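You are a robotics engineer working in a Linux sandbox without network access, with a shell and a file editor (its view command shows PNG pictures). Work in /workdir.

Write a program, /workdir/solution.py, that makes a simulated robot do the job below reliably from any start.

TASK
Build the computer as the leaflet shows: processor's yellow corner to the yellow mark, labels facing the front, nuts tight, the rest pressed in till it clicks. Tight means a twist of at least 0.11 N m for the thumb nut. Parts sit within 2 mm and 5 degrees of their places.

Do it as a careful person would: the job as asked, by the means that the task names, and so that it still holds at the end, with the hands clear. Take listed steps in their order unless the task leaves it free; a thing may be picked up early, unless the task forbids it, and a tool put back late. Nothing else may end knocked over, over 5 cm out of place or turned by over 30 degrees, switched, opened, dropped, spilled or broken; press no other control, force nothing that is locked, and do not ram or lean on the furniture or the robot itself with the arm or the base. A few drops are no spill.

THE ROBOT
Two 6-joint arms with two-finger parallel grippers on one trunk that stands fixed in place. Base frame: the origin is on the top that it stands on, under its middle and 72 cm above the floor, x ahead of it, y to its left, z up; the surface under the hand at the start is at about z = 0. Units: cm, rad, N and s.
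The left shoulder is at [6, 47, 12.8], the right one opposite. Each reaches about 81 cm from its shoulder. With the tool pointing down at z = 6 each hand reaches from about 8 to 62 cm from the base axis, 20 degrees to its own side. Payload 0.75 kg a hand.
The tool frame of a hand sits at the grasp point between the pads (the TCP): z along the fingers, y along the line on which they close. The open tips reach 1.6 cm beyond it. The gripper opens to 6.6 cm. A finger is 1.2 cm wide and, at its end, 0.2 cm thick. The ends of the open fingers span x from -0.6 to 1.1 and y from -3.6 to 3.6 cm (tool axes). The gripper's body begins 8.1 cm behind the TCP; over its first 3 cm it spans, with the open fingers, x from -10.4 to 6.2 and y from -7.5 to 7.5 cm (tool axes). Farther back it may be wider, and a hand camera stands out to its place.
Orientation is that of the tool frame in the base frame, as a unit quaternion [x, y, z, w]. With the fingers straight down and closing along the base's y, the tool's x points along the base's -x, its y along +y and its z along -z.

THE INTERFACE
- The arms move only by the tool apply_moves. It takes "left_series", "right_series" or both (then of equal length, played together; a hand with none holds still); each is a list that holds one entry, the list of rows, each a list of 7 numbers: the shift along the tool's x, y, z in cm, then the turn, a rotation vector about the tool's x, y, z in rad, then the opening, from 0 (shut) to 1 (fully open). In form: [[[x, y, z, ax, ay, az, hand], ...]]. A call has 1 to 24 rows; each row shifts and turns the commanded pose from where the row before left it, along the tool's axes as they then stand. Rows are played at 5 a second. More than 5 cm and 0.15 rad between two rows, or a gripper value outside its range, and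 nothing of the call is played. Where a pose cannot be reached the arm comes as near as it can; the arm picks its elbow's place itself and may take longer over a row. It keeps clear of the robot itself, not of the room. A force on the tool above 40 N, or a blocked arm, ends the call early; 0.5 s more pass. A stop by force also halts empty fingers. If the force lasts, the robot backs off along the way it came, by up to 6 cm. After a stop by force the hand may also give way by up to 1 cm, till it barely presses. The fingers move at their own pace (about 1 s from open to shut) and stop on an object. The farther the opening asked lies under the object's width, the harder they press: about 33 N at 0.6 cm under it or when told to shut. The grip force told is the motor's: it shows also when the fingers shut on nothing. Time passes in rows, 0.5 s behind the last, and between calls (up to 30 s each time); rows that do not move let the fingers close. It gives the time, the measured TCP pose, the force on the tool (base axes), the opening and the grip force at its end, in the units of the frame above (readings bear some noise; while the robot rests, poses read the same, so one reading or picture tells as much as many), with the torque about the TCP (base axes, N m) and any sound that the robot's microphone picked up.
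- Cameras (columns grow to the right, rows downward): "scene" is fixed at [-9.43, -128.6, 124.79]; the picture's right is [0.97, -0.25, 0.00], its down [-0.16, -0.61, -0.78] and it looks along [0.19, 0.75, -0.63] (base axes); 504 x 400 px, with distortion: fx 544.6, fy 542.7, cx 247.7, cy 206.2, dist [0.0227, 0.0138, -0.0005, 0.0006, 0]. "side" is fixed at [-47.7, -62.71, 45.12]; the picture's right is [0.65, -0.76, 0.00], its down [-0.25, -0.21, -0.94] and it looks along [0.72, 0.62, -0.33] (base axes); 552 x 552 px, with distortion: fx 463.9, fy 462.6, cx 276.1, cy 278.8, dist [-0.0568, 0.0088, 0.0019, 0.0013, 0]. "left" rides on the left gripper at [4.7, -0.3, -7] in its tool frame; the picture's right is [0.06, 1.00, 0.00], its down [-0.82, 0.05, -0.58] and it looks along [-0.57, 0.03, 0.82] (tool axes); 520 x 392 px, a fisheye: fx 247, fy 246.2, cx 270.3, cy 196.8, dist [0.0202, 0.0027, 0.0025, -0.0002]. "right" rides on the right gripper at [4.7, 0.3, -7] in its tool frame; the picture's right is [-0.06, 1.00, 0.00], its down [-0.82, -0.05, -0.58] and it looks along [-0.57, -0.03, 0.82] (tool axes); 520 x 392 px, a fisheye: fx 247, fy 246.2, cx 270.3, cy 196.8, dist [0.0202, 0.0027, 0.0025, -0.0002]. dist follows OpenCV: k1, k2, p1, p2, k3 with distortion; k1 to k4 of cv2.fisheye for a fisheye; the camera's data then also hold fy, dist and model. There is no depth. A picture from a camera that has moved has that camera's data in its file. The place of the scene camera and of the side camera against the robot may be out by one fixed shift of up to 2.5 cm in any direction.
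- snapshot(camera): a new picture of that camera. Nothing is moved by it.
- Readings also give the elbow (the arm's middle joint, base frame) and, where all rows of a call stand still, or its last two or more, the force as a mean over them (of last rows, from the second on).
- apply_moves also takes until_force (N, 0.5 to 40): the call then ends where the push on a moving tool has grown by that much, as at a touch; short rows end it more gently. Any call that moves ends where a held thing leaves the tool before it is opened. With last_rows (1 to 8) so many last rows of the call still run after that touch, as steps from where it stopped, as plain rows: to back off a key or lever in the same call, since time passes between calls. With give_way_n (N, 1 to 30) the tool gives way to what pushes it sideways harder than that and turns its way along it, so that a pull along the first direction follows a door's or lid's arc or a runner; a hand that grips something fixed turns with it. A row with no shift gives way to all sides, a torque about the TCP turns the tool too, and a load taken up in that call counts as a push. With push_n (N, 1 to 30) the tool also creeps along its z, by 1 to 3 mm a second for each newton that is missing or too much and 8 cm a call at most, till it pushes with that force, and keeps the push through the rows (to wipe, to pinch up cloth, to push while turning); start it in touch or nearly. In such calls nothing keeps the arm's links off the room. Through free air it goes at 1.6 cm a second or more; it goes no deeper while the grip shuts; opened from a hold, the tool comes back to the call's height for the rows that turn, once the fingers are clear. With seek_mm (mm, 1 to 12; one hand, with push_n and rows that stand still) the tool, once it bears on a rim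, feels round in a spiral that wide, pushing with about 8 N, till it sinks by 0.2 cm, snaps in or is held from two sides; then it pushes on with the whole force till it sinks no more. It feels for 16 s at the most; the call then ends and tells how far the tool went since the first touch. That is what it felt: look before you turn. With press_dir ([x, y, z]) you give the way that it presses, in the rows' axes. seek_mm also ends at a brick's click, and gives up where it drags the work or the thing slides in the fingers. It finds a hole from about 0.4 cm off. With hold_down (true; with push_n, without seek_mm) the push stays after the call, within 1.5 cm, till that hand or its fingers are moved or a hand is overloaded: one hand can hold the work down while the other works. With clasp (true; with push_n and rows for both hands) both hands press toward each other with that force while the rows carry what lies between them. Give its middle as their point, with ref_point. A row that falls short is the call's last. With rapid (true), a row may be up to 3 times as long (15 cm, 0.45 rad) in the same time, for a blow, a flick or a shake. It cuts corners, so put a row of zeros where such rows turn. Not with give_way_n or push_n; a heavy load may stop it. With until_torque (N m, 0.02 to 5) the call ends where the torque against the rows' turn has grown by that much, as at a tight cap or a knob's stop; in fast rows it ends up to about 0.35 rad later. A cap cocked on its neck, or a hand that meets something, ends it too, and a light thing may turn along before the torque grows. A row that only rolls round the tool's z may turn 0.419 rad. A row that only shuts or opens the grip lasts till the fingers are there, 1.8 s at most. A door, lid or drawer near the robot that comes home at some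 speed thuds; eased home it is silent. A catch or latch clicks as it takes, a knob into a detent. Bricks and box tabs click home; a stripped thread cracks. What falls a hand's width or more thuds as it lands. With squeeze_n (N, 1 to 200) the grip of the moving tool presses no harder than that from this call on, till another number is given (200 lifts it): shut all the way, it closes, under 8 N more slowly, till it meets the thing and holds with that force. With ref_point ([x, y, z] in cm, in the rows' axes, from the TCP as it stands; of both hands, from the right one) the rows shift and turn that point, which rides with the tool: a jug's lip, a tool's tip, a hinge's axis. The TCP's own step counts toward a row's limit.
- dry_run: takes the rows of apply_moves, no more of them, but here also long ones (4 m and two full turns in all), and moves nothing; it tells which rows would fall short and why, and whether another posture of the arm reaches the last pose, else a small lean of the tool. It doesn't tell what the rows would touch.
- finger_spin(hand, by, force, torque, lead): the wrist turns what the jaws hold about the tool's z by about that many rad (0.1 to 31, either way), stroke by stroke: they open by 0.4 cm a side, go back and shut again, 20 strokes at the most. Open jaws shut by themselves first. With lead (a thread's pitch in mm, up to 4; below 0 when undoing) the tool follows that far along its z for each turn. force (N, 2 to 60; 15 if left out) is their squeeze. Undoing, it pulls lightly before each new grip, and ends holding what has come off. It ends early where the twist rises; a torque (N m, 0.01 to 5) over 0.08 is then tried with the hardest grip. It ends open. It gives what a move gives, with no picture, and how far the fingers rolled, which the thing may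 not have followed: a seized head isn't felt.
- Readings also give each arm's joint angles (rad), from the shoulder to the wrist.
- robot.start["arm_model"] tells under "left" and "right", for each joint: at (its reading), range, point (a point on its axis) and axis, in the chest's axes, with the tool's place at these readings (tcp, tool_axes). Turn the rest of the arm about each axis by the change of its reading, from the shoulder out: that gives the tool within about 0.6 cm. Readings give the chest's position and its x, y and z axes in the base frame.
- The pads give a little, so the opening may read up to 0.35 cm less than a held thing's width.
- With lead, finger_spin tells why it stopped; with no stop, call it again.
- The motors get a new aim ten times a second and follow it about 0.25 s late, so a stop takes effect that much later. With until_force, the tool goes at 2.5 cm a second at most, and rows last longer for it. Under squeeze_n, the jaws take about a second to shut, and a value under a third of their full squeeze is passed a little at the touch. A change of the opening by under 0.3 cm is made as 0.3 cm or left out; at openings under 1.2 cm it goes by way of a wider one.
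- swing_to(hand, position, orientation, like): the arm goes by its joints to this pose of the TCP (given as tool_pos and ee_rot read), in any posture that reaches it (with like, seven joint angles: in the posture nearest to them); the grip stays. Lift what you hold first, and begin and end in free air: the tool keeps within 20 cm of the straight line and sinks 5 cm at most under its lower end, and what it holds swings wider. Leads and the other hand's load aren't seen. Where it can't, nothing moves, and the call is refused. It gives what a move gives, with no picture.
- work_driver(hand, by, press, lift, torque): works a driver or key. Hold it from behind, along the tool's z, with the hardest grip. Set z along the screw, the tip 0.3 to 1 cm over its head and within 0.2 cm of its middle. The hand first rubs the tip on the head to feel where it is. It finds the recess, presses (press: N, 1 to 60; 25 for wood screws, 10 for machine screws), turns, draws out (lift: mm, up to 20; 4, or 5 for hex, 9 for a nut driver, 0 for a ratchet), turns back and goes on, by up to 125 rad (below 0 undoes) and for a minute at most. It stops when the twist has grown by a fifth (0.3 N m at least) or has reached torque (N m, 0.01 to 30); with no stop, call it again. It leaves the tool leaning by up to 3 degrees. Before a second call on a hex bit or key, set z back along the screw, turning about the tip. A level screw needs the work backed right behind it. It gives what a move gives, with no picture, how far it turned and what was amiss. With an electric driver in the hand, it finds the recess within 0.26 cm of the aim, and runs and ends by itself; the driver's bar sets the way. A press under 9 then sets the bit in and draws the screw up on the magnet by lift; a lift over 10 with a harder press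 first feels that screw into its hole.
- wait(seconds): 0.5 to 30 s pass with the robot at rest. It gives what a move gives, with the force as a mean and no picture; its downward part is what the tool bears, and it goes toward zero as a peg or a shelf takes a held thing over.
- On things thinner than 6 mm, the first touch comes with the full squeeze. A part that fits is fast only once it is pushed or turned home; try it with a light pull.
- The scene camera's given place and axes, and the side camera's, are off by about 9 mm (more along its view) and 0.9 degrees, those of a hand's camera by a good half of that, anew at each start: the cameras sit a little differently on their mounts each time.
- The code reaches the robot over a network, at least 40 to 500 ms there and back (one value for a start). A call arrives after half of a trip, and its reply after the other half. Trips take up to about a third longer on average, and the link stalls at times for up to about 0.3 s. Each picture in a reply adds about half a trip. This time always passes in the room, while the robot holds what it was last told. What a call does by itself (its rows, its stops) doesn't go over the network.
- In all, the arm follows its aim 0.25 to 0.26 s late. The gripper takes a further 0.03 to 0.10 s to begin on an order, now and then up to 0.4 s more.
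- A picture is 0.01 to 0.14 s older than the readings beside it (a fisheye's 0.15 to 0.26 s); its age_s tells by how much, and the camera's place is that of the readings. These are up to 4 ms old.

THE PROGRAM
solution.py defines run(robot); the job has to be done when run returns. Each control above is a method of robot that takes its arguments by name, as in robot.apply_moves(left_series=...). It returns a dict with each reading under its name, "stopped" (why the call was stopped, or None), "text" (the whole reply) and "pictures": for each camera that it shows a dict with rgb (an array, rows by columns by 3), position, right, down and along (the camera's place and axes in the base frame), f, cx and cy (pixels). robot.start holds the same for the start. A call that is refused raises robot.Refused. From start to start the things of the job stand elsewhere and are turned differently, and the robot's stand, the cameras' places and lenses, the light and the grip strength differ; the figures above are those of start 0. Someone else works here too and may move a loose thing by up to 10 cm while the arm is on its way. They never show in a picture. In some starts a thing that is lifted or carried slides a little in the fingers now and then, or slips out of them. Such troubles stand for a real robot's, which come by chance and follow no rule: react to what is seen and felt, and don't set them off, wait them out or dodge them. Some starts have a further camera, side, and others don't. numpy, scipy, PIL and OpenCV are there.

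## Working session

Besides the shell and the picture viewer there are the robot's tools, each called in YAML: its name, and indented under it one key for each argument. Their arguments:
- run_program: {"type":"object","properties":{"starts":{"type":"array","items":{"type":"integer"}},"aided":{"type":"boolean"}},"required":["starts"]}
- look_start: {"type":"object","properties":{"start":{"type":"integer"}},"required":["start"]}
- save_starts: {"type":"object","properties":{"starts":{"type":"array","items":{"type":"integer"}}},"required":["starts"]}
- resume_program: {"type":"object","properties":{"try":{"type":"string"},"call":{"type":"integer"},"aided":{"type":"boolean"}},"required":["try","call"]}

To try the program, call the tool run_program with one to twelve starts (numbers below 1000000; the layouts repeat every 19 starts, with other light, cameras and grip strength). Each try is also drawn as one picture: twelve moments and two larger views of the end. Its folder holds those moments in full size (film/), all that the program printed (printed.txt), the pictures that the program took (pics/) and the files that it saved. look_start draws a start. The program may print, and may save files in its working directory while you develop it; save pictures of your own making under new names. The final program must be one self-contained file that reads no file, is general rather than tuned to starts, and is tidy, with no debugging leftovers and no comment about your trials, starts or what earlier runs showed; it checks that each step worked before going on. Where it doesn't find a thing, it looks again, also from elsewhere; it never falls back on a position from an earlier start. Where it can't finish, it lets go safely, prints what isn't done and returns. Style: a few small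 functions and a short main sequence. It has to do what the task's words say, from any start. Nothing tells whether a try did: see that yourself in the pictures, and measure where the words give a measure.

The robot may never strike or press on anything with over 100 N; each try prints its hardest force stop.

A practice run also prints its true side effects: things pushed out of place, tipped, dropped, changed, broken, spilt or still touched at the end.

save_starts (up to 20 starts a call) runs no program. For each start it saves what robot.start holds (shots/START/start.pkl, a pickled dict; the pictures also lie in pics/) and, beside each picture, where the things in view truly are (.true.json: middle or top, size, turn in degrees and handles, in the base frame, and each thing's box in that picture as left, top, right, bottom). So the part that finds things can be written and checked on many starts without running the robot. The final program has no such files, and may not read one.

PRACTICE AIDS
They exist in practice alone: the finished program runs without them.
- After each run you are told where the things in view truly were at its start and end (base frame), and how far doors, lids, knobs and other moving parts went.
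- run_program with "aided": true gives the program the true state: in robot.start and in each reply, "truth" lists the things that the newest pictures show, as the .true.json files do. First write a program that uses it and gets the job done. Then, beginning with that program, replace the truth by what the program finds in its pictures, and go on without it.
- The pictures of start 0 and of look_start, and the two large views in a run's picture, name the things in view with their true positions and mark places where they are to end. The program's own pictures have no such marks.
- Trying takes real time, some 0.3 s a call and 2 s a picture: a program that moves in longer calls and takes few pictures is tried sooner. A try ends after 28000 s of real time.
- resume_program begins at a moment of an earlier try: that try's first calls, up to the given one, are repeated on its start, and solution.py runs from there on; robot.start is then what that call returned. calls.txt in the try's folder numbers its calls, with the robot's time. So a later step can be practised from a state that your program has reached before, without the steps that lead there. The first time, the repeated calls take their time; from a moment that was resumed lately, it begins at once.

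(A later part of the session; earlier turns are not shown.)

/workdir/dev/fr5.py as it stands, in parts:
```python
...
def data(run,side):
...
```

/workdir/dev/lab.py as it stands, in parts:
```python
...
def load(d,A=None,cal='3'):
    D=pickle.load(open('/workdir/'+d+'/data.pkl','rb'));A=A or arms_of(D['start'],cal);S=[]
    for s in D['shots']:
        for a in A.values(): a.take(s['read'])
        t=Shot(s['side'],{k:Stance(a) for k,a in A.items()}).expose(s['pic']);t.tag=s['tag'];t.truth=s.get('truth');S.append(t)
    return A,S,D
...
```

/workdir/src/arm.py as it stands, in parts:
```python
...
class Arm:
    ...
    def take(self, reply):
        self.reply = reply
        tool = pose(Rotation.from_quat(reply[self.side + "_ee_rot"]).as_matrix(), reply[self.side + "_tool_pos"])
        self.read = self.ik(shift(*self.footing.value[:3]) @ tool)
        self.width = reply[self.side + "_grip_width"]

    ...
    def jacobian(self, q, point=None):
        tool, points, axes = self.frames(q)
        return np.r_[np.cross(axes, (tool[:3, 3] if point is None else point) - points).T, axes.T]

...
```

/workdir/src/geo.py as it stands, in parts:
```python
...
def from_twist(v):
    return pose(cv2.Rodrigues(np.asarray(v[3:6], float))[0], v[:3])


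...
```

```bash
cd /workdir; cat src/finder.py src/plan.py
```

```text
from survey import *


# ---------------------------------------------------------------- finding the leaflet, the holders and the parts

SHEET = Shape(LEAFLET.solids[0])


def level(at):
    return shift(*at[:2, 3]) @ turn(2, heading(at))


def adopt(evidence, body):
    for view in evidence:
        view.add([(body.shape, body.at)])


def find_leaflet(cell, evidence):
    x, y, yaw = np.mgrid[15:27:1.5, -20:21:1.5, -0.2:0.21:0.1].reshape(3, -1)
    views = [(view, 40) for view in evidence]
    at = climb(views, SHEET, cell.board.at @ pose(rot(2, yaw), np.c_[x, y, 0 * x]), 0.7, (0.005, 0.005, 0.03))
    cell.leaflet.put(level(at), 2, 2, 0.05, 0.002, 0.002, 0.05)
    fit([view.shot for view in evidence], known(cell), [cell.leaflet], [cell.leaflet.error], (12, 8, 4), lambda body: 10)
    adopt(evidence, cell.leaflet)


def find_holder(cell, evidence, holder):
    """Finds a holder by its mat, and its turn by the parts that it should offer."""
    full = Shape(*holder.shape.solids, *[s.moved(part.home) for part in cell.parts if part.mat is holder for s in part.shape.solids])
    found = []
    for point in seeds(evidence, holder.shape, cell.ground([cell.haze]), 2):
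        views = seeing(evidence, point, 5)
        x, y, yaw = np.mgrid[-6:6.1:1.5, -6:6.1:1.5, 0:6.28:0.17].reshape(3, -1)
        at = climb(views, full, pose(rot(2, yaw), np.c_[x, y, 0 * x] + point * (1, 1, 0)), 0.7, (0.005, 0.005, 0.06))
        total, area = support(views, full, at[None])
        found.append((total[0] / (area[0] + 50), level(at)))
    quality, at = max(found, key=lambda f: f[0], default=(0, None))
    if quality < 1:
        raise Trouble("a parts holder was not found")
    holder.put(at, 1, 1, 0.02, 0.001, 0.001, 0.1)
    fit([view.shot for view in evidence], known(cell), [holder], [holder.error], (10, 6, 4), lambda body: 8)
    adopt(evidence, holder)


def judge(cell, evidence, part, at, score):
    """Fits a part's edges from a guessed pose; gives how convincing that is (above 0 if at all), and the pose."""
    middle = carry(at, part.shape.middle)
    part.put(at, 0.5, 0.1, pivot=middle)
    views = seeing(evidence, middle, 5)
    found = hits(fit([view.shot for view, _ in views], known(cell), [part], [part.error], (7, 4, 3)))
    at, part.base = part.at, None
    return (found.sum() - 0.55 * len(found) - 4) * np.sqrt(score) if score > 0 else -1, at


def find_near(cell, evidence, part, at):
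    poses = jiggled(part.shape, np.tile(at, (30, 1, 1)), 0.3, 0.05)
    return judge(cell, evidence, part, *match(evidence, part.shape, poses, 0.25, 0.05))


def find_anywhere(cell, evidence, part, points=None):
    """Tries the likeliest places, with the part flat on one of its sides and also leaning."""
    ground, size = cell.ground([cell.haze, part]), np.linalg.norm(part.shape.high - part.shape.low)
    lies = np.concatenate([CUBE, KEYED.repeat(12, 0)])
    found = [match(evidence, part.shape, scattered(part.shape, point, ground, lies), size / 10, (tilt, tilt, 0.3), ground)
             for point in points or seeds(evidence, part.shape, ground, 4 if size > 4 else 9) for tilt in (0, 0.2)]
    return max((judge(cell, evidence, part, *f) for f in found if f[1] > 0), key=lambda f: f[0], default=(-1, None))


def find_parts(cell, evidence, parts):
    """Looks for the parts on their holders and then anywhere, large ones first; gives those not found."""
    parts = sorted(parts, key=lambda part: -np.prod(part.shape.high - part.shape.low))
    for at_home in (True, False):
        for part in parts:
            if part.base is None and (part.mat or not at_home):
                merit, at = find_near(cell, evidence, part, part.mat.at @ part.home) if at_home else find_anywhere(cell, evidence, part)
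                if merit > 0:
                    part.put(at, 0.3, 0.05)
                    adopt(evidence, part)
    return [part for part in parts if part.base is None]


def survey(cell):
    """Calibrates both arms and finds everything on the table."""
    cell.haze.put(np.eye(4), 1)
    furnish(cell, shift(29, 1))
    near, wide = [], []
    for arm in cell.arms[::-1]:
        board_shots(cell, arm, near)
        wide += table_shots(cell, arm, half_table(arm), 7)
    return study(cell, near, wide)


def study(cell, near, wide):
    evidence = [Evidence(shot, staged(shot, known(cell))) for shot in wide]
    find_leaflet(cell, evidence)
    for holder in (cell.tray, cell.rack):
        find_holder(cell, evidence, holder)
    calibrate(cell, near + wide, [cell.board, cell.tray, cell.rack])
    cell.haze.base = None
    return find_parts(cell, [Evidence(shot, staged(shot, known(cell))) for shot in wide], cell.parts)


# ---------------------------------------------------------------- measuring a part from close by

def insight(cell, arm, q, part):
    """What a picture from q (None: from here) would tell of a part's pose, as an information matrix."""
    shot = Shot(arm.side, {one.side: Stance(one, q if one is arm else None) for one in cell.arms})
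    slopes = Outline(shot, part, staged(shot, known(cell)), 3).slopes(carry(part.place(shot)[0], part.shape.middle))
    slopes[:, 3:] /= np.linalg.norm(part.shape.high - part.shape.low) / 2
    return slopes.T @ slopes / 400


def telling(cell, arm, part, choices, have):
    """That one of the poses from which a picture adds most to what is known of a part's pose."""
    gains = np.array([insight(cell, arm, q, part) for q in choices]).reshape(-1, 6, 6)
    merits = np.linalg.slogdet(np.eye(6) + have + gains)[1] + RANDOM.normal(size=len(gains)) * 0.15
    return cell.reachable(arm, choices, merits - 0.25 * np.abs(choices - arm.joints).max(1))


def close_shots(cell, part):
    """Two pictures of a lying part from different sides, taken by the nearer arm."""
    middle, near = carry(part.at, part.shape.middle), 12 + 0.5 * (part.shape.high - part.shape.low).max()
    arm = min(cell.arms, key=lambda arm: np.linalg.norm(arm.root - middle))
    cell.free_hand(arm)
    choices = cell.viewpoints(arm, middle[None], near, near + 8, [], 50, 35)
    first = cell.look_from(arm, telling(cell, arm, part, choices, 0))
    return [first, cell.look_from(arm, telling(cell, arm, part, choices, 3 * insight(cell, arm, None, part)))]


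def upright(part, at):
    """A round part that nearly stands is taken to stand."""
    middle = part.shape.middle
    stands = part.kind.alike is ROUND and at[2, 2] > 0.96
    return (shift(*carry(at, middle) - middle), 0.015) if stands else (at, 0.08)


def riders(cell, carrier, at):
    """The loose parts that lie on the board or a holder, when that is at a pose."""
    return [part for part in cell.parts if part.base is not None and not part.holder
            and np.all(np.abs(carry(inv(at) @ part.at, part.shape.middle)[:2]) < carrier.shape.high[:2])]


def take_along(cell, carrier, before, but=None):
    for part in riders(cell, carrier, before):
        if part is not but:
            part.put(carrier.at @ inv(before) @ part.at, 0.3, 0.05)


def measure(cell, shots, part, reaches):
    """Fits a part (if any) to close shots, and the board or holder next to it, which may have slid; gives the outlines."""
    spot = part.place(shots[-1])[0] if part else cell.board.at
    near = {body: body.at for body in (cell.board, cell.tray, cell.rack) if np.linalg.norm((spot - body.at)[:2, 3]) < 19}
    for body, at in near.items():
        body.put(at, 0.2, 0.2, 1e-3, 1e-4, 1e-4, 0.01)
    marks, fingers = [body for body in (part, *near) if body], cell.fingers.get(part and part.holder, [])
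    outlines = fit(shots, known(cell), marks + fingers, [body.error for body in marks] + stance_errors(shots),
                   reaches, lambda body: 2.5 if body is part else 5)
    for body, at in near.items():
        take_along(cell, body, at, part)
    for arm in cell.arms:
        arm.trim = from_twist(shots[-1].stances[arm.side].error.value)
    cell.last = shots, outlines  # dbg
    return outlines


def refine(cell, shots, part, reaches=(8, 5, 3, 2)):
    """Fits a lying part to close shots; tells whether the last of them bears that out."""
    at, loose = upright(part, part.at)
    part.put(at, 0.3, 0.3, 0.2, loose, loose, 0.08, pivot=carry(at, part.shape.middle))
    outlines = measure(cell, shots, part, reaches)
    found = hits([outline for outline in outlines if outline.shot is shots[-1]], part)
    return found.mean() > 0.45 or (len(found) < 12 and hits(outlines, part).mean() > 0.55)


def in_place(cell, shots, carrier):
    """Whether the board or a holder is where it was, as far as the shots show, and how many of its edge points are."""
    found = hits(fit(shots, known(cell), [carrier], stance_errors(shots), (6, 3), lambda body: 6))
    note('    carrier', carrier.name, len(found), found.mean().round(2))  # dbg
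    return len(found) < 80 or found.mean() > 0.4, found.sum()


def find_again(cell, shots, carrier):
    """Finds the board or a holder anew if the shots show that it has left its place; tells whether it has."""
    stays, count = in_place(cell, shots, carrier)
    if stays:
        return False
    before, load = carrier.at, riders(cell, carrier, carrier.at)
    full = Shape(*carrier.shape.solids, *[solid.moved(inv(before) @ part.at) for part in load for solid in part.shape.solids])
    views = seeing([Evidence(shot, staged(shot, known(cell, load + [carrier]))) for shot in shots], before[:3, 3] + 3 * Z, 5)
    x, y, yaw = np.mgrid[-10.5:11:1.5, -10.5:11:1.5, -0.45:0.5:0.15].reshape(3, -1)
    carrier.put(level(climb(views, full, before @ pose(rot(2, yaw), np.c_[x, y, 0 * x]), 0.7, (0.005, 0.005, 0.06))), 1, 1, 1e-3, 1e-4, 1e-4, 0.1)
    again = hits(fit(shots, known(cell, load), [carrier], [carrier.error], (10, 6, 4, 3), lambda body: 8))
    note('    moved', to_twist(inv(before) @ carrier.at), again.mean().round(2))  # dbg
    if again.sum() < max(count, 0.5 * len(again), 60):
        carrier.put(before, 1)
    take_along(cell, carrier, before)
    return apart(before, carrier.at)[0] > 0.5


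def search_again(cell, part):
    """Looks for a part around its last place, and then all over the table."""
    last, part.base = None if part.base is None else part.at[:3, 3], None
    for attempt in range(3):
        shots = []
        for arm in cell.arms:
            region = half_table(arm)
            if last is not None and attempt == 0:
                region = region[np.linalg.norm((region - last)[:, :2], axis=1) < 14]
            if len(region) > 6:
                cell.free_hand(arm)
                shots += table_shots(cell, arm, region, 3 + len(region) // 50, 21, 29)
        for carrier in (cell.board, cell.tray, cell.rack) if shots else ():
            find_again(cell, shots, carrier)
        if shots and not find_parts(cell, [Evidence(shot, staged(shot, known(cell))) for shot in shots], [part]):
            return
    raise Trouble(f"the {part.name} was not found")


def pinpoint(cell, part):
    """Measures where a part lies, searching for it if it is not where it was; gives the shots."""
    for _ in range(3):
        if part.base is not None:
            shots, at = close_shots(cell, part), part.at
            evidence = [Evidence(shot, staged(shot, known(cell, [part]))) for shot in shots]
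            middle = carry(at, part.shape.middle)
            tries = [find_near(cell, evidence, part, at), find_anywhere(cell, evidence, part, [middle])]
            if part.kind.alike is ROUND:
                merit, standing = find_near(cell, evidence, part, shift(*middle - part.shape.middle))
                tries.append((1.25 * merit, standing))
            merit, best = max(tries, key=lambda found: found[0])
            part.put(best if merit > 0 else at, 0.3, 0.05)
            if merit > 0 and refine(cell, shots, part):
                return shots
        search_again(cell, part)
    raise Trouble(f"the {part.name} could not be made out")
from finder import *


# ---------------------------------------------------------------- choosing grasps

GAPS = (0.8, 0.45, 0.2)


def strain(arm, q):
    """A cost for postures near the arm's limits."""
    read = q - arm.offset.value
    margin = np.minimum(read - JOINT_LOW, JOINT_HIGH - read)
    cost = ((1 - margin / (0.3, 0.15, 0.5, 0.5, 0.2, 0.3)).clip(0) ** 2).sum(-1) * 3 + 0.15 * read[..., 3] ** 2
    return np.where(arm.reaches(q), cost, np.inf)


def access(cell, arm, tools, widths, ground, lift, touch=0.3):
    """For tool poses at which fingers close or open: a cost, and how far (a side) they can be open.

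    The hand must be able to rise by lift; touch is how much too low the tips may be for what is under them.
    """
    q = arm.ik(tools)
    cost = np.max([strain(arm, q), strain(arm, arm.ik(shift(z=lift) @ tools)), strain(arm, arm.ik(tools @ shift(z=-3)))], 0)
    cost, gap = cost + np.where(tools[:, 2, 2] < 0.1, 6 * (1 + tools[:, 2, 2]), np.inf), np.zeros(len(tools))
    tried = np.flatnonzero(np.isfinite(cost))
    if len(tried):
        rooms = [np.minimum(*(cell.room(arm, at, ground, np.minimum(widths[tried] + 2 * g, FULL_WIDTH), [], loaded=False)
                              for at in (q[tried], arm.ik(tools[tried] @ shift(z=-2))))) for g in GAPS]
        rooms = np.minimum.accumulate(rooms[::-1])[::-1]
        costs = np.where(rooms > -0.3, 6 * (0.3 - rooms).clip(0) + 50 * (-rooms - touch).clip(0), np.inf) + np.array([[0], [0.4], [1.5]])
        cost[tried], gap[tried] = cost[tried] + costs.min(0), np.take(GAPS, costs.argmin(0))
    return cost, gap


class Options:
    """How well an arm can use each grasp of a part at a pose, and under which of its like turns."""

    def __init__(self, cell, arm, part, at, lift, touch):
        tools, widths, _ = part.kind.grasps
        poses = at @ part.kind.alike
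        cost, gap = (a.reshape(len(poses), -1) for a in access(
            cell, arm, (poses[:, None] @ tools).reshape(-1, 4, 4), np.tile(widths, len(poses)), cell.ground([part]), lift, touch))
        gap = np.minimum(gap, 0.2) if part.kind.lands else gap
        self.at, self.cost, self.gap = poses[cost.argmin(0)], cost.min(0), gap[cost.argmin(0), np.arange(len(tools))]


def companions(kind, one):
    """A cost for each grasp as the second hand's, while a hand holds by the given one."""
    tools, widths, costs = kind.grasps
    clear = (outside(hand_shapes(tools[one], widths[one] + 1.2), hand_points(tools, widths + 1.2)) - 0.6 * HAND_PADS).min(1)
    back = (outside(hand_shapes(np.eye(4), widths.max()), carry(inv(tools) @ tools[one], HAND.frame_points(3.2))) - 0.8).min(1)
    return np.where((clear > 0.15) & (back > 0), 2 * (1.2 - clear).clip(0) + tools[:, :3, 2] @ tools[one, :3, 2] + 1, np.inf)


def meeting(cell, part, giver, held, taken):
    """A pose of the part in which two hands can hold it by the given grasps; None if there is none."""
    taker, n = cell.other(giver), 3000
    poses = pose(Rotation.random(n, random_state=RANDOM).as_matrix(), RANDOM.uniform((14, -8, 13), (34, 8, 24), (n, 3))) @ shift(*-part.shape.middle)
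    joints = {arm: np.array([arm.ik(poses @ grasp @ shift(z=back)) for back in (0, -5)]) for arm, grasp in ((giver, held), (taker, taken))}
    cost = sum(strain(arm, q).max(0) for arm, q in joints.items()) + 0.1 * poses[:, 2, 3]
    for i in np.argsort(cost)[:40]:
        if np.isfinite(cost[i]) and all(cell.room(arm, q[:, i], cell.ground([part]), 4.0, [], 2.0, False).min() > 1 for arm, q in joints.items()):
            return poses[i]
    return None


def chains(cell, part, first, last):
    """Sequences of (arm, grasp number) from the first costs to the last ones, with their costs."""
    costs = part.kind.grasps[2]
    mates = functools.cache(lambda one: companions(part.kind, one))
    cheapest = lambda cost: [i for i in np.argsort(cost)[:8] if np.isfinite(cost[i])]
    for arm in cell.arms:
        total = first[arm] + last[arm] + 2 * costs
        yield from ((total[i], [(arm, i)]) for i in cheapest(total))
    if min(np.min(first[arm] + last[arm] + 2 * costs) for arm in cell.arms) < 10 or part.shape.high.max() < 3:
        return
    for arm in cell.arms:
        other = cell.other(arm)
        for i in cheapest(first[arm] + costs):
            total = first[arm][i] + costs[i] + mates(i) + last[other] + 2 * costs + 6
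            yield from ((total[j], [(arm, i), (other, j)]) for j in cheapest(total)[:2])
            for k in cheapest(last[arm] + 2 * costs)[:3]:
                total = first[arm][i] + costs[i] + mates(i) + 0.3 * costs + mates(k) + last[arm][k] + 2 * costs[k] + 11
                yield from ((total[j], [(arm, i), (other, j), (arm, k)]) for j in cheapest(total)[:1])


def bench(cell, part):
    """A free spot on the table between the arms, as a pose of the part standing there."""
    spots = np.mgrid[9:46:1.0, -26:27:1.0, 0:1].reshape(3, -1).T
    radii = np.arange(0, 8.0, 0.5)
    taken = cell.ground([part]).height(spots[:, None, None] + radii[:, None, None] * ROUND[:, :3, 0]).max(-1) > 0.05
    free = (~np.logical_or.accumulate(taken, 1)).sum(1) * 0.5
    far = np.max([np.linalg.norm(spots - arm.root * (1, 1, 0), axis=1) for arm in cell.arms], 0)
    return shift(*spots[np.argmax(np.minimum(free, part.shape.high.max() + 4.5) - 0.25 * far)])


class Plan:
    """The cheapest workable sequence of grasps that takes a part from one pose (None: from the hand) to another."""

    def __init__(self, cell, part, start, goal, rise):
        tools, self.cost, self.steepness = part.kind.grasps[0], np.inf, 0
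        picks = {arm: Options(cell, arm, part, start, 4, 0) for arm in cell.arms if start is not None}
        places = {arm: Options(cell, arm, part, goal, rise, 0.3) for arm in cell.arms}
        first = {arm: picks[arm].cost + part.dislikes() if picks else np.where((np.arange(len(tools)) == part.grasp) & (arm is part.holder), 0, np.inf) for arm in cell.arms}
        for cost, chain in sorted(chains(cell, part, first, {arm: places[arm].cost for arm in cell.arms}), key=lambda c: c[0])[:25]:
            if all(meeting(cell, part, giver, tools[i], tools[j]) is not None for (giver, i), (_, j) in itertools.pairwise(chain)):
                (taker, _), (placer, last) = chain[0], chain[-1]
                self.cost, self.chain, self.pick, self.goal, self.gap = cost, chain, picks.get(taker), places[placer].at[last], places[placer].gap[last]
                self.steepness = -(self.goal @ tools[last])[2, 2]
                return


def next_leg(cell, part):
    """A plan that takes a part to its seat, or first to the table where that makes it much easier."""
    seat, start = cell.board.at @ part.seat, None if part.holder else part.at
    best = direct = Plan(cell, part, start, seat, part.kind.entry + 2)
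    cost = direct.cost - 1.0 + 20 * (part.shape is NUT and direct.steepness < 0.9)
    if cost > 3 and part.kind.stands:
        for stop in bench(cell, part) @ ROUND[:24 // len(part.kind.alike):6]:
            first = Plan(cell, part, start, stop, 3)
            total = first.cost + (Plan(cell, part, stop, seat, part.kind.entry + 2).cost if first.cost < cost else 0)
            if total < cost:
                best, cost = first, total
    if not np.isfinite(best.cost):
        raise Trouble(f"no way to hold the {part.name}")
    return best, best is direct
```

```bash
cd /workdir; cat src/world.py src/space.py src/survey.py; cat dev/ex.py dev/ck.py dev/hook.py dev/build.py src/head.txt
```

```text
from model import *
from arm import *


# ---------------------------------------------------------------- the robot's own shape

def finger(sign):
    def section(z, x0, x1, y0, y1):
        return [(x, sign * y, z) for x in (x0, x1) for y in (y0, y1)]
    middle, knuckle = section(-2.5, -1.665, 1.645, 0.42, 2.01), section(-4.6, -2.9, 3.0, 0.55, 2.85)
    return Shape(Solid("black", section(1.61, -0.155, 0.84, 0, 0.15) + middle), Solid("unknown", middle + knuckle),
                 Solid("unknown", knuckle + section(-7.6, -2.9, 2.9, 0.55, 2.85)))


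FINGERS = {sign: finger(sign) for sign in (1, -1)}
HAND = Shape(box("unknown", -2.5, 2.5, -7.5, 7.5, -12.5, -7.6), box("unknown", -10.5, -2.5, -2.4, 2.4, -14, -8.1),
             box("unknown", 3.5, 6.3, -1.3, 1.3, -10.5, -7.05), box("unknown", -3.5, 3.5, -3.5, 3.5, -23, -13))
LINK = Shape(box("unknown", -3, 33, -3.3, 3.3, -3.3, 3.3))


def hand_shapes(tool, width):
    return [(FINGERS[sign], tool @ shift(y=sign * width / 2)) for sign in (1, -1)] + [(HAND, tool)]


def limbs(arm, q, width, tool):
    """Shapes and poses of an arm's fingers, hand and links."""
    _, points, axes = arm.frames(q)
    out = hand_shapes(tool, width)
    for i in (1, 2):
        along = unit(points[i + 1] - points[i])
        out.append((LINK, pose(np.c_[along, axes[i], np.cross(along, axes[i])], points[i])))
    return out


class Finger:
    def __init__(self, side, sign):
        self.side, self.sign, self.shape = side, sign, FINGERS[sign]

    def place(self, shot):
        stance = shot.stances[self.side]
        tool, links = stance.tool()
        return tool @ shift(y=self.sign * stance.width / 2), links


# ---------------------------------------------------------------- things

class Body:
    """A thing that lies in the base frame, or in the tool frame of the arm that holds it."""

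    def __init__(self, name, shape):
        self.name, self.shape, self.base, self.holder = name, shape, None, None

    def put(self, at, *spread, holder=None, pivot=None):
        self.base, self.holder, self.error = at, holder, Guess(*spread)
        self.pivot = shift(*(at[:3, 3] if pivot is None else pivot))

    @property
    def at(self):
        return self.pivot @ from_twist(self.error.value) @ inv(self.pivot) @ self.base

    def place(self, shot):
        frame, links = shot.stances[self.holder.side].tool() if self.holder else (np.eye(4), [])
        return frame @ self.at, links + [(self.error, adjoint(frame @ self.pivot))]


def staged(shot, bodies):
    """All that is known to be in the room at the time of a shot."""
    placed = [(body.shape, body.place(shot)[0]) for body in bodies if body.base is not None]
    for stance in shot.stances.values():
        placed += limbs(stance.arm, stance.read + stance.arm.offset.value, stance.width, stance.tool()[0])
    return placed


def stance_errors(shots):
    return [stance.error for shot in shots for stance in shot.stances.values()]


def fit(shots, bodies, measured, guesses, reaches=(8, 5, 3, 2), spacing=lambda body: 3):
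    """Adjusts the guesses until the outlines of the measured bodies match the shots; gives these outlines."""
    for reach in reaches:
        outlines = []
        for shot in shots:
            placed = staged(shot, bodies)
            outlines += [Outline(shot, body, placed, spacing(body)) for body in measured]
        outlines = [outline for outline in outlines if len(outline.marks)]
        for _ in range(2):
            solve(outlines, list(dict.fromkeys(guesses)), reach)
    return outlines


def hits(outlines, body=None):
    """For each expected edge point, whether it was found in its place."""
    return np.concatenate([np.abs(outline.found) < 1.2 for outline in outlines if body in (None, outline.body)] + [[False]])
from search import *


# ---------------------------------------------------------------- free space

class Ground:
    """The height of everything in the room, as it is and widened by several radii."""
    CELL, CORNER, SIZE, RADII = 0.15, np.array([-16.0, -76.0]), (660, 1010), (0, 0.15, 0.3, 0.6, 1.05, 1.8, 3.0)

    def __init__(self, placed):
        self.maps = [np.zeros(self.SIZE, np.float32)]
        for shape, at in placed:
            for solid in shape.solids:
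                self.paint(carry(at, solid.points), solid.planes @ inv(at))
        for grow in np.round(np.diff(self.RADII) / self.CELL).astype(int):
            self.maps.append(cv2.dilate(self.maps[-1], cv2.getStructuringElement(cv2.MORPH_ELLIPSE, (2 * grow + 1,) * 2)))
        self.maps = np.stack(self.maps, -1)

    def paint(self, points, planes):
        cells = np.round((points[:, :2] - self.CORNER) / self.CELL).astype(np.int32)
        low, high = cells.min(0).clip(0), np.minimum(cells.max(0) + 1, self.SIZE)
        if np.all(high > low) and points[:, 2].max() > 0:
            mask = cv2.fillConvexPoly(np.zeros(high - low, np.uint8), cv2.convexHull((cells - low)[:, ::-1].astype(np.int32)), 1)
            x, y = np.ogrid[low[0]:high[0], low[1]:high[1]]
            top = np.full(mask.shape, points[:, 2].max())
            for a, b, c, d in planes[planes[:, 2] > 0.4]:
                top = np.minimum(top, -(a * (x * self.CELL + self.CORNER[0]) + b * (y * self.CELL + self.CORNER[1]) + d) / c)
            self.maps[0][x, y] = np.maximum(self.maps[0][x, y], top * mask)

    def heights(self, points):
        cells = np.round((points[..., :2] - self.CORNER) / self.CELL).astype(int).clip(0, np.array(self.SIZE) - 1)
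        return self.maps[cells[..., 0], cells[..., 1]]

    def height(self, points):
        return self.heights(points)[..., 0]

    def room(self, points):
        """About how far points are from things, with height counting threefold; below 0 inside."""
        above = (points[..., 2:].astype(np.float32) - self.heights(points)) * 3
        side = np.hypot(np.float32((0,) + self.RADII[:-1]), above.clip(0)).min(-1).clip(None, self.RADII[-1])
        return np.where(above[..., 0] < 0, above[..., 0] / 3, side)


FINGER_POINTS = np.r_[Shape(FINGERS[1].solids[0]).frame_points(0.6), Shape(*FINGERS[1].solids[1:]).frame_points(2.4)]
HAND_POINTS = np.r_[FINGER_POINTS, FINGER_POINTS * (1, -1, 1), HAND.frame_points(3.2)]
HAND_SIDES = np.outer(np.r_[np.repeat((0.5, -0.5), len(FINGER_POINTS)), np.zeros(len(HAND_POINTS) - 2 * len(FINGER_POINTS))], Y)
HAND_PADS = np.clip(0.13 * (0.6 - HAND_POINTS[:, 2]), 0, 1.3)
TIP = np.array([0.34, 0, 1.6])


def hand_points(tools, width):
    return (HAND_POINTS + np.multiply.outer(width, HAND_SIDES)) @ np.swapaxes(tools[..., :3, :3], -1, -2) + tools[..., None, :3, 3]


def outside(placed, points):
    """How far points are outside all of some (shape, pose) pairs, at least."""
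    return np.min([shape.depth(carry(inv(at), points).astype(np.float32)).min(-1) for shape, at in placed], 0)
from cell import *


# ---------------------------------------------------------------- calibrating on the board and surveying the table

def furnish(cell, board):
    cell.desk.put(board, 1e-3)


def known(cell, but=()):
    return [body for body in cell.bodies if body.base is not None and body is not cell.haze and body not in but]


def sight_board(cell, shot):
    """Finds the board in a shot of an arm not yet calibrated; gives its pose as that camera has it, or None."""
    evidence = [(Evidence(shot, [(DESK, shift(34, 0, -5))] + staged(shot, [])), 30)]
    x, y, yaw = np.mgrid[20:46:1.5, -16:21:1.5, -0.3:0.31:0.1].reshape(3, -1)
    at = climb(evidence, BOARD, pose(rot(2, yaw), np.c_[x, y, 0 * x]), 1.0, 0.05)
    total, area = support(evidence, BOARD, at[None])
    return at if total > 2 * area > 300 else None


def align(cell, shot, at):
    """Corrects a shot's stance by the board, which it seems to see at the given pose."""
    stance = shot.stances[shot.side]
    tool, spread = stance.tool()[0], stance.error.spread
    stance.error.value, stance.error.spread = to_twist(inv(tool) @ cell.board.at @ inv(at) @ tool), Guess(5, 0.2).spread
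    found = hits(fit([shot], known(cell), [cell.board], [stance.error], (16, 11, 7, 4, 3), lambda body: 5))
    stance.error.spread = spread
    return found.mean() > 0.55 and len(found) > 150


def calibrate(cell, shots, marks, reaches=(4, 3)):
    """Fits both arms' offsets and the marks' poses to the shots."""
    guesses = [guess for arm in cell.arms for guess in (arm.offset, arm.footing, arm.mount_error)]
    measured = marks + [finger for arm in cell.arms for finger in cell.fingers[arm]]
    return fit(shots, known(cell), measured, guesses + [body.error for body in marks] + stance_errors(shots), reaches, lambda body: 6)


def board_shots(cell, arm, shots):
    """Looks at the board from poses that differ in every joint, calibrating as it goes."""
    cell.clear_away(cell.other(arm))
    used = []
    for attempt in range(14):
        centre = cell.board.at if used or cell.board.base is not None else shift(31, 2) @ shift(*RANDOM.normal(size=2) * 2 * attempt)
        choices = cell.viewpoints(arm, carry(centre, [(0, 3, 2)]), *((17, 28) if used else (30, 34)), None, lowest=35 if used else 55)
        points = carry(centre, BOARD.skin[0][BOARD.skin[1][:, 2] > 0])
        share = np.array([cell.in_sight(arm, q, points, [])[0].mean() for q in choices])
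        fresh = np.abs((choices[:, None] - (used or [arm.joints])) * (3, 2, 2, 1.5, 1.5, 0.8)).sum(-1).min(1)
        shot = cell.look_from(arm, cell.reachable(arm, choices, np.minimum(share, 0.7) * 12 + (fresh if used else -0.2 * fresh)))
        at = cell.board.at if len(used) > 1 else sight_board(cell, shot)
        if at is not None and cell.board.base is None:
            cell.board.put(shift(*at[:2, 3]) @ turn(2, heading(at)), 5, 5, 0.03, 0.001, 0.001, 0.2)
            furnish(cell, cell.board.at)
        if at is not None and align(cell, shot, at):
            used.append(arm.joints)
            shots.append(shot)
            calibrate(cell, shots, [cell.board], (4,))
            furnish(cell, cell.board.at)
        elif not shots:
            cell.board.base = None
        if len(used) == 5:
            return
    raise Trouble("the board was not found")


def table_shots(cell, arm, region, count, near=24, far=32):
    """Pictures that between them show the points of a region, from more than one side if they can."""
    placed = cell.lying([cell.haze]) + cell.figure(cell.other(arm))
    choices = cell.viewpoints(arm, region, near, far, None, 110, 50)
    worth = []
    for q in choices:
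        seen, sight = cell.in_sight(arm, q, region, placed)
        worth.append(seen * np.clip((50 - np.linalg.norm(sight, axis=1)) / 15, 0, 1) * (unit(sight)[:, 2] < -0.5))
    worth, have, shots = np.array(worth), np.zeros(len(region)), []
    for _ in range(count):
        merits = (0.4 ** have - 0.4 ** (have + worth)).sum(1)
        shots.append(cell.look_from(arm, cell.reachable(arm, choices, merits * (1 - 0.04 * np.abs(choices - arm.joints).max(1)))))
        have += worth[np.abs(choices - arm.joints).sum(1).argmin()]
    return shots


def half_table(arm):
    region = np.stack(np.meshgrid(np.arange(3, 66, 4.0), np.arange(-2, 57, 4.0) * np.sign(arm.root[1]), 1.5), -1).reshape(-1, 3)
    return region[np.linalg.norm((region - arm.root)[:, :2], axis=1) > 12]
from hook import *
from work import *
import ck,traceback,re,builtins
np.set_printoptions(linewidth=250,suppress=True,precision=2)
PLAIN=re.compile(r'^(t:|left|right|chest|stops so)')
def extra(text): return ' '.join(l[:400] for l in text.split('\n') if l and not PLAIN.match(l))
CUR=[0];COUNT={}
def MARK(cell,tag):
    name=f'{tag}{CUR[0]}';COUNT[name]=COUNT.get(name,0)+1;name+='abcdefghijklmnopqrstuvwxyz'[COUNT[name]-1].replace('a','')
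    note(f'@{name} {len(cell.robot.log)+cell.robot.base}');ck.save(cell,name,last=getattr(cell,'last',None),part=cell.parts[CUR[0]])
builtins.MARK=MARK
def begin(robot,path=None,base=0):
    r=Spy(robot);r.base=base
    if path: 
        cell,more=ck.restore('/workdir/runs/'+path+'.ck',r)
        was=[a.read for a in cell.arms]
        for a in cell.arms: a.take(robot.start);a.clicked=a.lost=False;a.pressing=0
        for p in cell.parts: p.__dict__={**dict(proofs=[],tried=[],presses=0),**p.__dict__}
        print('replay off',[np.abs(a.read-q).max().round(3) for a,q in zip(cell.arms,was)])
    else: cell=Cell(r);more={}
    return r,cell,more
def go(robot,path=None,base=0,ks=range(15),first=None):
    r,cell,more=begin(robot,path,base);t=time.time()
    try:
        if not path: print('unseen',[p.name for p in survey(cell)]);ck.save(cell,'survey')
        if first: first(r,cell,more)
        for k in ks:
            CUR[0]=k
            try: install(cell,cell.parts[k]);MARK(cell,'in')
            except Trouble as e:
                print('FAILED',k,e);MARK(cell,'end');retire(cell)
                if k in(2,3): break
        retire(cell)
    except Exception: traceback.print_exc(limit=-3,file=sys.stdout);MARK(cell,'end')
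    finally: r.save();print('real',round(time.time()-t))
"""checkpoints of the Cell for resumed tries (development only)"""
from hook import *
import model,world,parts,cell as cellmod,io,numpy as np
def named():
    d={}
    for m in(model,world,cellmod,parts):
        for k,v in vars(m).items():
            if type(v).__name__=='Shape': d[k]=v
    for k,v in parts.KINDS.items(): d['K'+k]=v
    for k,v in world.FINGERS.items(): d['F%d'%k]=v
    return d
def save(cell,name,**more):
    ids={id(v):k for k,v in named().items()};ids[id(cell.robot)]='robot';m=cell.mapped;cell.mapped=None,None;last=cell.__dict__.pop('last',None)
    class P(pickle.Pickler):
        def persistent_id(s,o): return ids.get(id(o))
    P(open(name+'.ck','wb')).dump((cell,more));cell.mapped=m;cell.last=last
    n=getattr(cell.robot,'log',None)
    if n is not None: open('ck.txt','a').write(f'{name} {len(n)+cell.robot.base}\n')
def restore(path,robot):
    d=named();d['robot']=robot
    class U(pickle.Unpickler):
        def persistent_load(s,k): return d[k]
    cell,more=U(open(path,'rb')).load()
    for p,n in zip(cell.parts,parts.kit(cell.tray,cell.rack)): p.seat,p.home=n.seat,n.home
    return cell,more
import pickle, sys, time, os
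sys.path.insert(0,'/workdir/src'); sys.path.insert(0,'/workdir/dev')
class Spy:
    """robot wrapper that logs all calls (development only)"""
    def __init__(s,robot): s._r=robot; s.start=robot.start; s.Refused=robot.Refused; s.log=[]; s.last=robot.start; s.shots=[]; s.tag=''; s.base=0
    def __getattr__(s,name):
        def f(**k):
            r=getattr(s._r,name)(**k)
            lean={a:b for a,b in r.items() if a!='pictures'}
            if 't' in r: s.last=lean
            s.log.append((name,k,lean))
            for c,p in r.get('pictures',{}).items(): s.shots.append(dict(pic=p,side=c,tag=s.tag,read=s.last,truth=r.get('truth'),call=len(s.log)))
            return r
        return f
    def save(s): pickle.dump(dict(log=s.log,shots=s.shots,start=s.start),open('data.pkl','wb'))
import re,sys
order='geo solid vision model arm world search space parts cell survey finder plan work'.split()
head=open('/workdir/src/head.txt').read();body=[]
for f in order:
    L=[l for l in open(f'/workdir/src/{f}.py').read().split('\n') if not l.endswith('# dbg') and not re.match(r'(from \S+ )?import ',l)]
    body.append('\n'.join(L).strip('\n'))
s=head+'\n'+'\n\n\n'.join(body)+'\n';s=re.sub(r'\n{4,}','\n\n\n',s)
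open(sys.argv[1] if len(sys.argv)>1 else '/workdir/solution.py','w').write(s);print(s.count('\n'),'lines')
"""Builds the computer that the leaflet shows, with two arms and their hand cameras.

The arms are calibrated on the mainboard, and all things are found by matching their shapes to the pictures.
Each part is then taken, passed on or set upright where its grasp requires that, lined up over its socket
while the other hand's camera watches, and pressed or screwed home. A step that fails is tried anew.
"""
import contextlib
import functools
import itertools

import cv2
import numpy as np
from scipy.spatial import ConvexHull
from scipy.spatial.transform import Rotation
```

```bash
cd /workdir/dev; cat lj.py t11.py st.py v8.py sub.py; cat ../src/geo.py; ls -t ../runs | head -20
```

```text
from lab import *
from work import *
import ck
np.set_printoptions(linewidth=250,suppress=True,precision=2)
BASE=int(os.environ.get("B",0))
run,ckn,side,a,b=sys.argv[1:6]
cell,more=ck.restore(f'/workdir/runs/{run}/{ckn}.ck',None);D=pickle.load(open(f'/workdir/runs/{run}/data.pkl','rb'));arm=[x for x in cell.arms if x.side==side][0]
print('bias',arm.bias*1e3,'lean',arm.lean)
# commanded poses backwards from the checkpoint
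end=[int(l.split()[1]) for l in open(f'/workdir/runs/{run}/ck.txt') if l.split()[0]==ckn][0]
cmd=arm.fk(arm.aim);out=[]
for i in range(end-BASE-1,int(a)-BASE-1,-1):
    n,k,r=D['log'][i]
    if n=='apply_moves' and side+'_series' in k:
        arm.take(r);q=arm.ik(cmd)
        if i+BASE<int(b): out.append(f"{i+1+BASE} {len(k[side+'_series'][0])} tip {carry(arm.tool,TIP)} lag {((q-arm.read-arm.sag(arm.read))*1e3).round()} q {(arm.read*1e3).round()} {np.round(r[side+'_contact_force'])}")
        for row in k[side+'_series'][0][::-1]: cmd=cmd@inv(from_twist(row[:6]))
print('\n'.join(out[::-1]))
from lab import *
np.set_printoptions(linewidth=250,suppress=True,precision=2)
D=pickle.load(open('/workdir/runs/'+sys.argv[1]+'/data.pkl','rb'));a,b=map(int,sys.argv[2:4]);s=sys.argv[4]
import re
for i in range(a,b):
    n,k,r=D['log'][i-1]
    if 't' not in r: continue
    rows=np.array(k.get(s+'_series',[[[0]*7]])[0])
    print(i,n[:5],len(rows),rows.sum(0)[:6],rows[-1,6].round(2),{a:b for a,b in k.items() if 'series' not in a},np.array(r[s+'_tool_pos']),np.array(r[s+'_joint angles'])[-1],np.array(r[s+'_contact_force']).round(0),r[s+'_wrist_torque'][2],r[s+'_grip_width'],(r['stopped'] or '')[:150])
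from hook import *
import numpy as np,re
D=pickle.load(open('/workdir/runs/'+sys.argv[1]+'/data.pkl','rb'))
PLAIN=re.compile(r'^(t:|left|right|chest|stops so)')
for i,(n,k,r) in enumerate(D['log']):
    if r.get('stopped') and 'torque' not in r['stopped'] or 'seek_mm' in k:
        s='left' if 'left_series' in k else 'right'
        print(i+1,s,' '.join(l[:300] for l in r['text'].split('\n') if l and not PLAIN.match(l)),r[s+'_tool_pos'],r[s+'_joint angles'],r[s+'_elbow'],r[s+'_contact_force'])
from lab import *
D=pickle.load(open('/workdir/runs/'+sys.argv[1]+'/data.pkl','rb'));B=int(os.environ.get('B',0));a,b=map(int,sys.argv[2:4]);ims=[]
for s in D['shots']:
    if a<=s['call']+B<=b and (len(sys.argv)<5 or s['side']==sys.argv[4]):
        im=np.ascontiguousarray((255*(s['pic']['rgb']/255.)**.7).astype(np.uint8)[::-1,::-1]);cv2.putText(im,f"{s['call']+B} {s['side']}",(2,14),0,.5,(255,255,0),1);ims.append(im)
print(len(ims));tile(ims[:6],3)
def sub(f,a,b,n=1):
    s=open('/workdir/src/'+f).read(); assert a in s,(f,a); open('/workdir/src/'+f,'w').write(s.replace(a,b,n))
def cut(f,a,b,new):
    s=open('/workdir/src/'+f).read(); i=s.index(a); j=s.index(b,i) if b else len(s); open('/workdir/src/'+f,'w').write(s[:i]+new+s[j:])
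import contextlib
import functools
import itertools

import cv2
import numpy as np
from scipy.spatial.transform import Rotation

X, Y, Z = np.eye(3)
note = lambda *a, **k: print(*a, **k, file=open('log.txt', 'a'))  # dbg


# ---------------------------------------------------------------- poses (4 x 4 matrices, cm)

def pose(rot=np.eye(3), at=(0, 0, 0)):
    rot, at = np.asarray(rot, float), np.asarray(at, float)
    out = np.zeros(np.broadcast_shapes(rot.shape[:-2], at.shape[:-1]) + (4, 4))
    out[..., :3, :3], out[..., :3, 3], out[..., 3, 3] = rot, at, 1
    return out


def shift(x=0.0, y=0.0, z=0.0):
    return pose(at=(x, y, z))


def rot(axis, angle):
    """Rotation matrices about the coordinate axis 0, 1 or 2."""
    c, s, i, j = np.cos(angle), np.sin(angle), (axis + 1) % 3, (axis + 2) % 3
    out = np.zeros(np.shape(angle) + (3, 3))
    out[..., axis, axis], out[..., i, i], out[..., j, j], out[..., j, i], out[..., i, j] = 1, c, c, s, -s
    return out


def turn(axis, degrees):
    return pose(rot(axis, np.radians(degrees)))


def inv(m):
    back = np.swapaxes(m[..., :3, :3], -1, -2)
    return pose(back, -(back @ m[..., :3, 3:])[..., 0])


def carry(m, points):
    return np.asarray(points, float) @ np.swapaxes(m[..., :3, :3], -1, -2) + (m[..., None, :3, 3] if m.ndim > 2 else m[:3, 3])


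def from_twist(v):
    return pose(cv2.Rodrigues(np.asarray(v[3:6], float))[0], v[:3])


def to_twist(m):
    return np.r_[m[:3, 3], Rotation.from_matrix(m[:3, :3]).as_rotvec()]


def unit(v):
    return v / (np.linalg.norm(v, axis=-1, keepdims=True) + 1e-12)


def wrap(angle):
    return (angle + np.pi) % (2 * np.pi) - np.pi


def apart(a, b):
    """Distance (cm) and angle (degrees) between two poses."""
    v = to_twist(inv(a) @ b)
    return np.linalg.norm(v[:3]), np.degrees(np.linalg.norm(v[3:]))


def heading(m, axis=0):
    return np.degrees(np.arctan2(m[1, axis], m[0, axis]))


class Guess:
    """Six numbers under estimation, with their prior spreads (cm and rad)."""

    def __init__(self, *spread):
        self.value, self.spread = np.zeros(6), np.repeat(spread, 6 // len(spread)).astype(float)


def adjoint(m):
    """Turns a twist in the frame m into one in the base frame."""
    out = np.kron(np.eye(2), m[:3, :3])
    out[:3, 3:] = np.cross(m[:3, 3], m[:3, :3].T).T
    return out


DOWN = turn(1, 180)
038_start5
038_start3
037_start14
036_start14
035_start3
034_start14
033_start14
032_start14
031_start14
030_start14
029_start14
028_start14
027_start14
026_start14
025_start14
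024_start14
023_start14
022_start14
021_start14
020_start14
```

```bash
cd /workdir/dev; cat > k1.py <<'E'
from lab import *
from work import *
np.set_printoptions(linewidth=250,suppress=True,precision=3)
class R: pass
for run in sys.argv[1:]:
  D=pickle.load(open(f'/workdir/runs/{run}/data.pkl','rb'));r0=R();r0.start=D['start']
  for side in('left','right'):
    arm=Arm(r0,side);cmd=arm.tool;seg=0;L=[];T=[];S=[];ok=True;Q=[]
    for n,k,r in D['log']:
        if n=='apply_moves' and side+'_series' in k:
            arm.take(r)
            for row in k[side+'_series'][0]: cmd=cmd@from_twist(row[:6])
            if 'push_n' in k: ok=False
            if r['stopped'] or 'is now the measured' in r['text']: cmd=arm.tool;ok=True;continue
            if ok:
                w=np.r_[np.array(r[side+'_contact_force'])/100,r[side+'_wrist_torque']]
                L.append(arm.ik(cmd)-arm.read);T.append(arm.jacobian(arm.read).T@w);Q.append(np.r_[arm.sag(arm.read)[1:3]])
    L,T,Q=map(np.array,(L,T,Q));m=np.isfinite(L).all(1)&(np.abs(L)<.2).all(1);L,T,Q=L[m],T[m],Q[m]
    print(run,side,len(L))
    for j in range(6):
        A=np.c_[T[:,j],np.ones(len(T)),Q] if j in(1,2) else np.c_[T[:,j],np.ones(len(T))]
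        c=np.linalg.lstsq(A,L[:,j],rcond=None)[0];res=L[:,j]-A@c
        print(' j',j+1,'K',round(-1/c[0],1),'rest',c[1:],'res mrad',(res.std()*1e3).round(1),'lag sd',(L[:,j].std()*1e3).round(1),'tau sd',T[:,j].std().round(2),np.percentile(T[:,j],[5,95]))
E
python k1.py 038_start3 038_start5 037_start14
```

```text
038_start3 left 108
 j 1 K -2109.7 rest [-0.001] res mrad 3.6 lag sd 3.6 tau sd 0.38 [-0.716  0.486]
 j 2 K 318.5 rest [-0.009  1.627 -6.465] res mrad 11.1 lag sd 13.4 tau sd 1.47 [-2.03   2.595]
 j 3 K 642.9 rest [ 0.041 -1.728 12.439] res mrad 10.1 lag sd 12.5 tau sd 2.72 [-3.793  4.263]
 j 4 K 120.7 rest [0.003] res mrad 9.1 lag sd 9.2 tau sd 0.19 [-0.341  0.26 ]
 j 5 K 1816.8 rest [-0.002] res mrad 7.9 lag sd 8.0 tau sd 1.7 [-2.9    2.812]
 j 6 K 8.1 rest [0.009] res mrad 12.7 lag sd 15.5 tau sd 0.07 [-0.189  0.048]
038_start3 right 254
 j 1 K 1294.2 rest [0.] res mrad 4.1 lag sd 4.1 tau sd 0.43 [-0.653  0.585]
 j 2 K 345.9 rest [0.033 1.677 1.35 ] res mrad 14.0 lag sd 16.3 tau sd 1.8 [-3.211  2.584]
 j 3 K 881.3 rest [-0.005 -1.258  2.405] res mrad 13.3 lag sd 14.3 tau sd 2.84 [-4.899  4.115]
 j 4 K 310.3 rest [0.001] res mrad 7.9 lag sd 7.9 tau sd 0.17 [-0.298  0.238]
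 j 5 K -5606.6 rest [-0.005] res mrad 8.7 lag sd 8.7 tau sd 2.16 [-3.989  3.539]
 j 6 K 12.4 rest [0.005] res mrad 9.0 lag sd 10.1 tau sd 0.06 [-0.149  0.051]
038_start5 left 176
 j 1 K 143794.0 rest [-0.001] res mrad 4.6 lag sd 4.6 tau sd 0.46 [-0.8    0.449]
 j 2 K 235.4 rest [0.036 1.36  2.336] res mrad 11.5 lag sd 13.6 tau sd 1.15 [-1.59   2.468]
 j 3 K 637.0 rest [-0.018 -1.519  1.78 ] res mrad 10.6 lag sd 12.2 tau sd 2.44 [-3.961  3.629]
 j 4 K 171.7 rest [0.002] res mrad 6.9 lag sd 7.0 tau sd 0.21 [-0.283  0.305]
 j 5 K -5612.7 rest [-0.001] res mrad 7.7 lag sd 7.7 tau sd 1.71 [-2.811  2.666]
 j 6 K 12.0 rest [0.009] res mrad 9.7 lag sd 10.7 tau sd 0.05 [-0.112  0.067]
038_start5 right 360
 j 1 K 242.5 rest [0.003] res mrad 6.7 lag sd 7.0 tau sd 0.53 [-0.849  0.939]
 j 2 K 399.0 rest [0.02  0.393 3.605] res mrad 10.7 lag sd 13.2 tau sd 2.06 [-4.862  2.523]
 j 3 K 446.0 rest [-0.006 -0.908  1.149] res mrad 9.0 lag sd 11.4 tau sd 2.77 [-5.07   4.109]
 j 4 K -231.1 rest [-0.] res mrad 7.7 lag sd 7.7 tau sd 0.22 [-0.333  0.393]
 j 5 K 2323.9 rest [-0.002] res mrad 8.6 lag sd 8.6 tau sd 1.78 [-3.443  2.787]
 j 6 K 23.1 rest [0.007] res mrad 11.6 lag sd 11.8 tau sd 0.06 [-0.083  0.099]
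037_start14 left 22
 j 1 K 3861.3 rest [0.006] res mrad 4.5 lag sd 4.5 tau sd 0.28 [-0.345  0.447]
 j 2 K 4474.0 rest [0.037 1.562 1.137] res mrad 9.6 lag sd 11.8 tau sd 1.15 [-1.176  1.352]
 j 3 K 433.5 rest [0.009 0.046 4.125] res mrad 3.6 lag sd 7.9 tau sd 2.98 [-4.302  4.491]
 j 4 K -696.2 rest [-0.014] res mrad 5.6 lag sd 5.6 tau sd 0.1 [-0.101  0.158]
 j 5 K -805.7 rest [0.006] res mrad 3.4 lag sd 4.0 tau sd 1.59 [-2.939  2.399]
 j 6 K 47.8 rest [0.013] res mrad 7.1 lag sd 7.1 tau sd 0.05 [-0.054  0.078]Traceback (most recent call last):
  File "/workdir/dev/k1.py", line 8, in <module>
    arm=Arm(r0,side);cmd=arm.tool;seg=0;L=[];T=[];S=[];ok=True;Q=[]
  File "/workdir/src/arm.py", line 55, in __init__
    camera = robot.start["pictures"][side]
             ~~~~~~~~~~~~~~~~~~~~~~~^^^^^^
KeyError: 'right'
```

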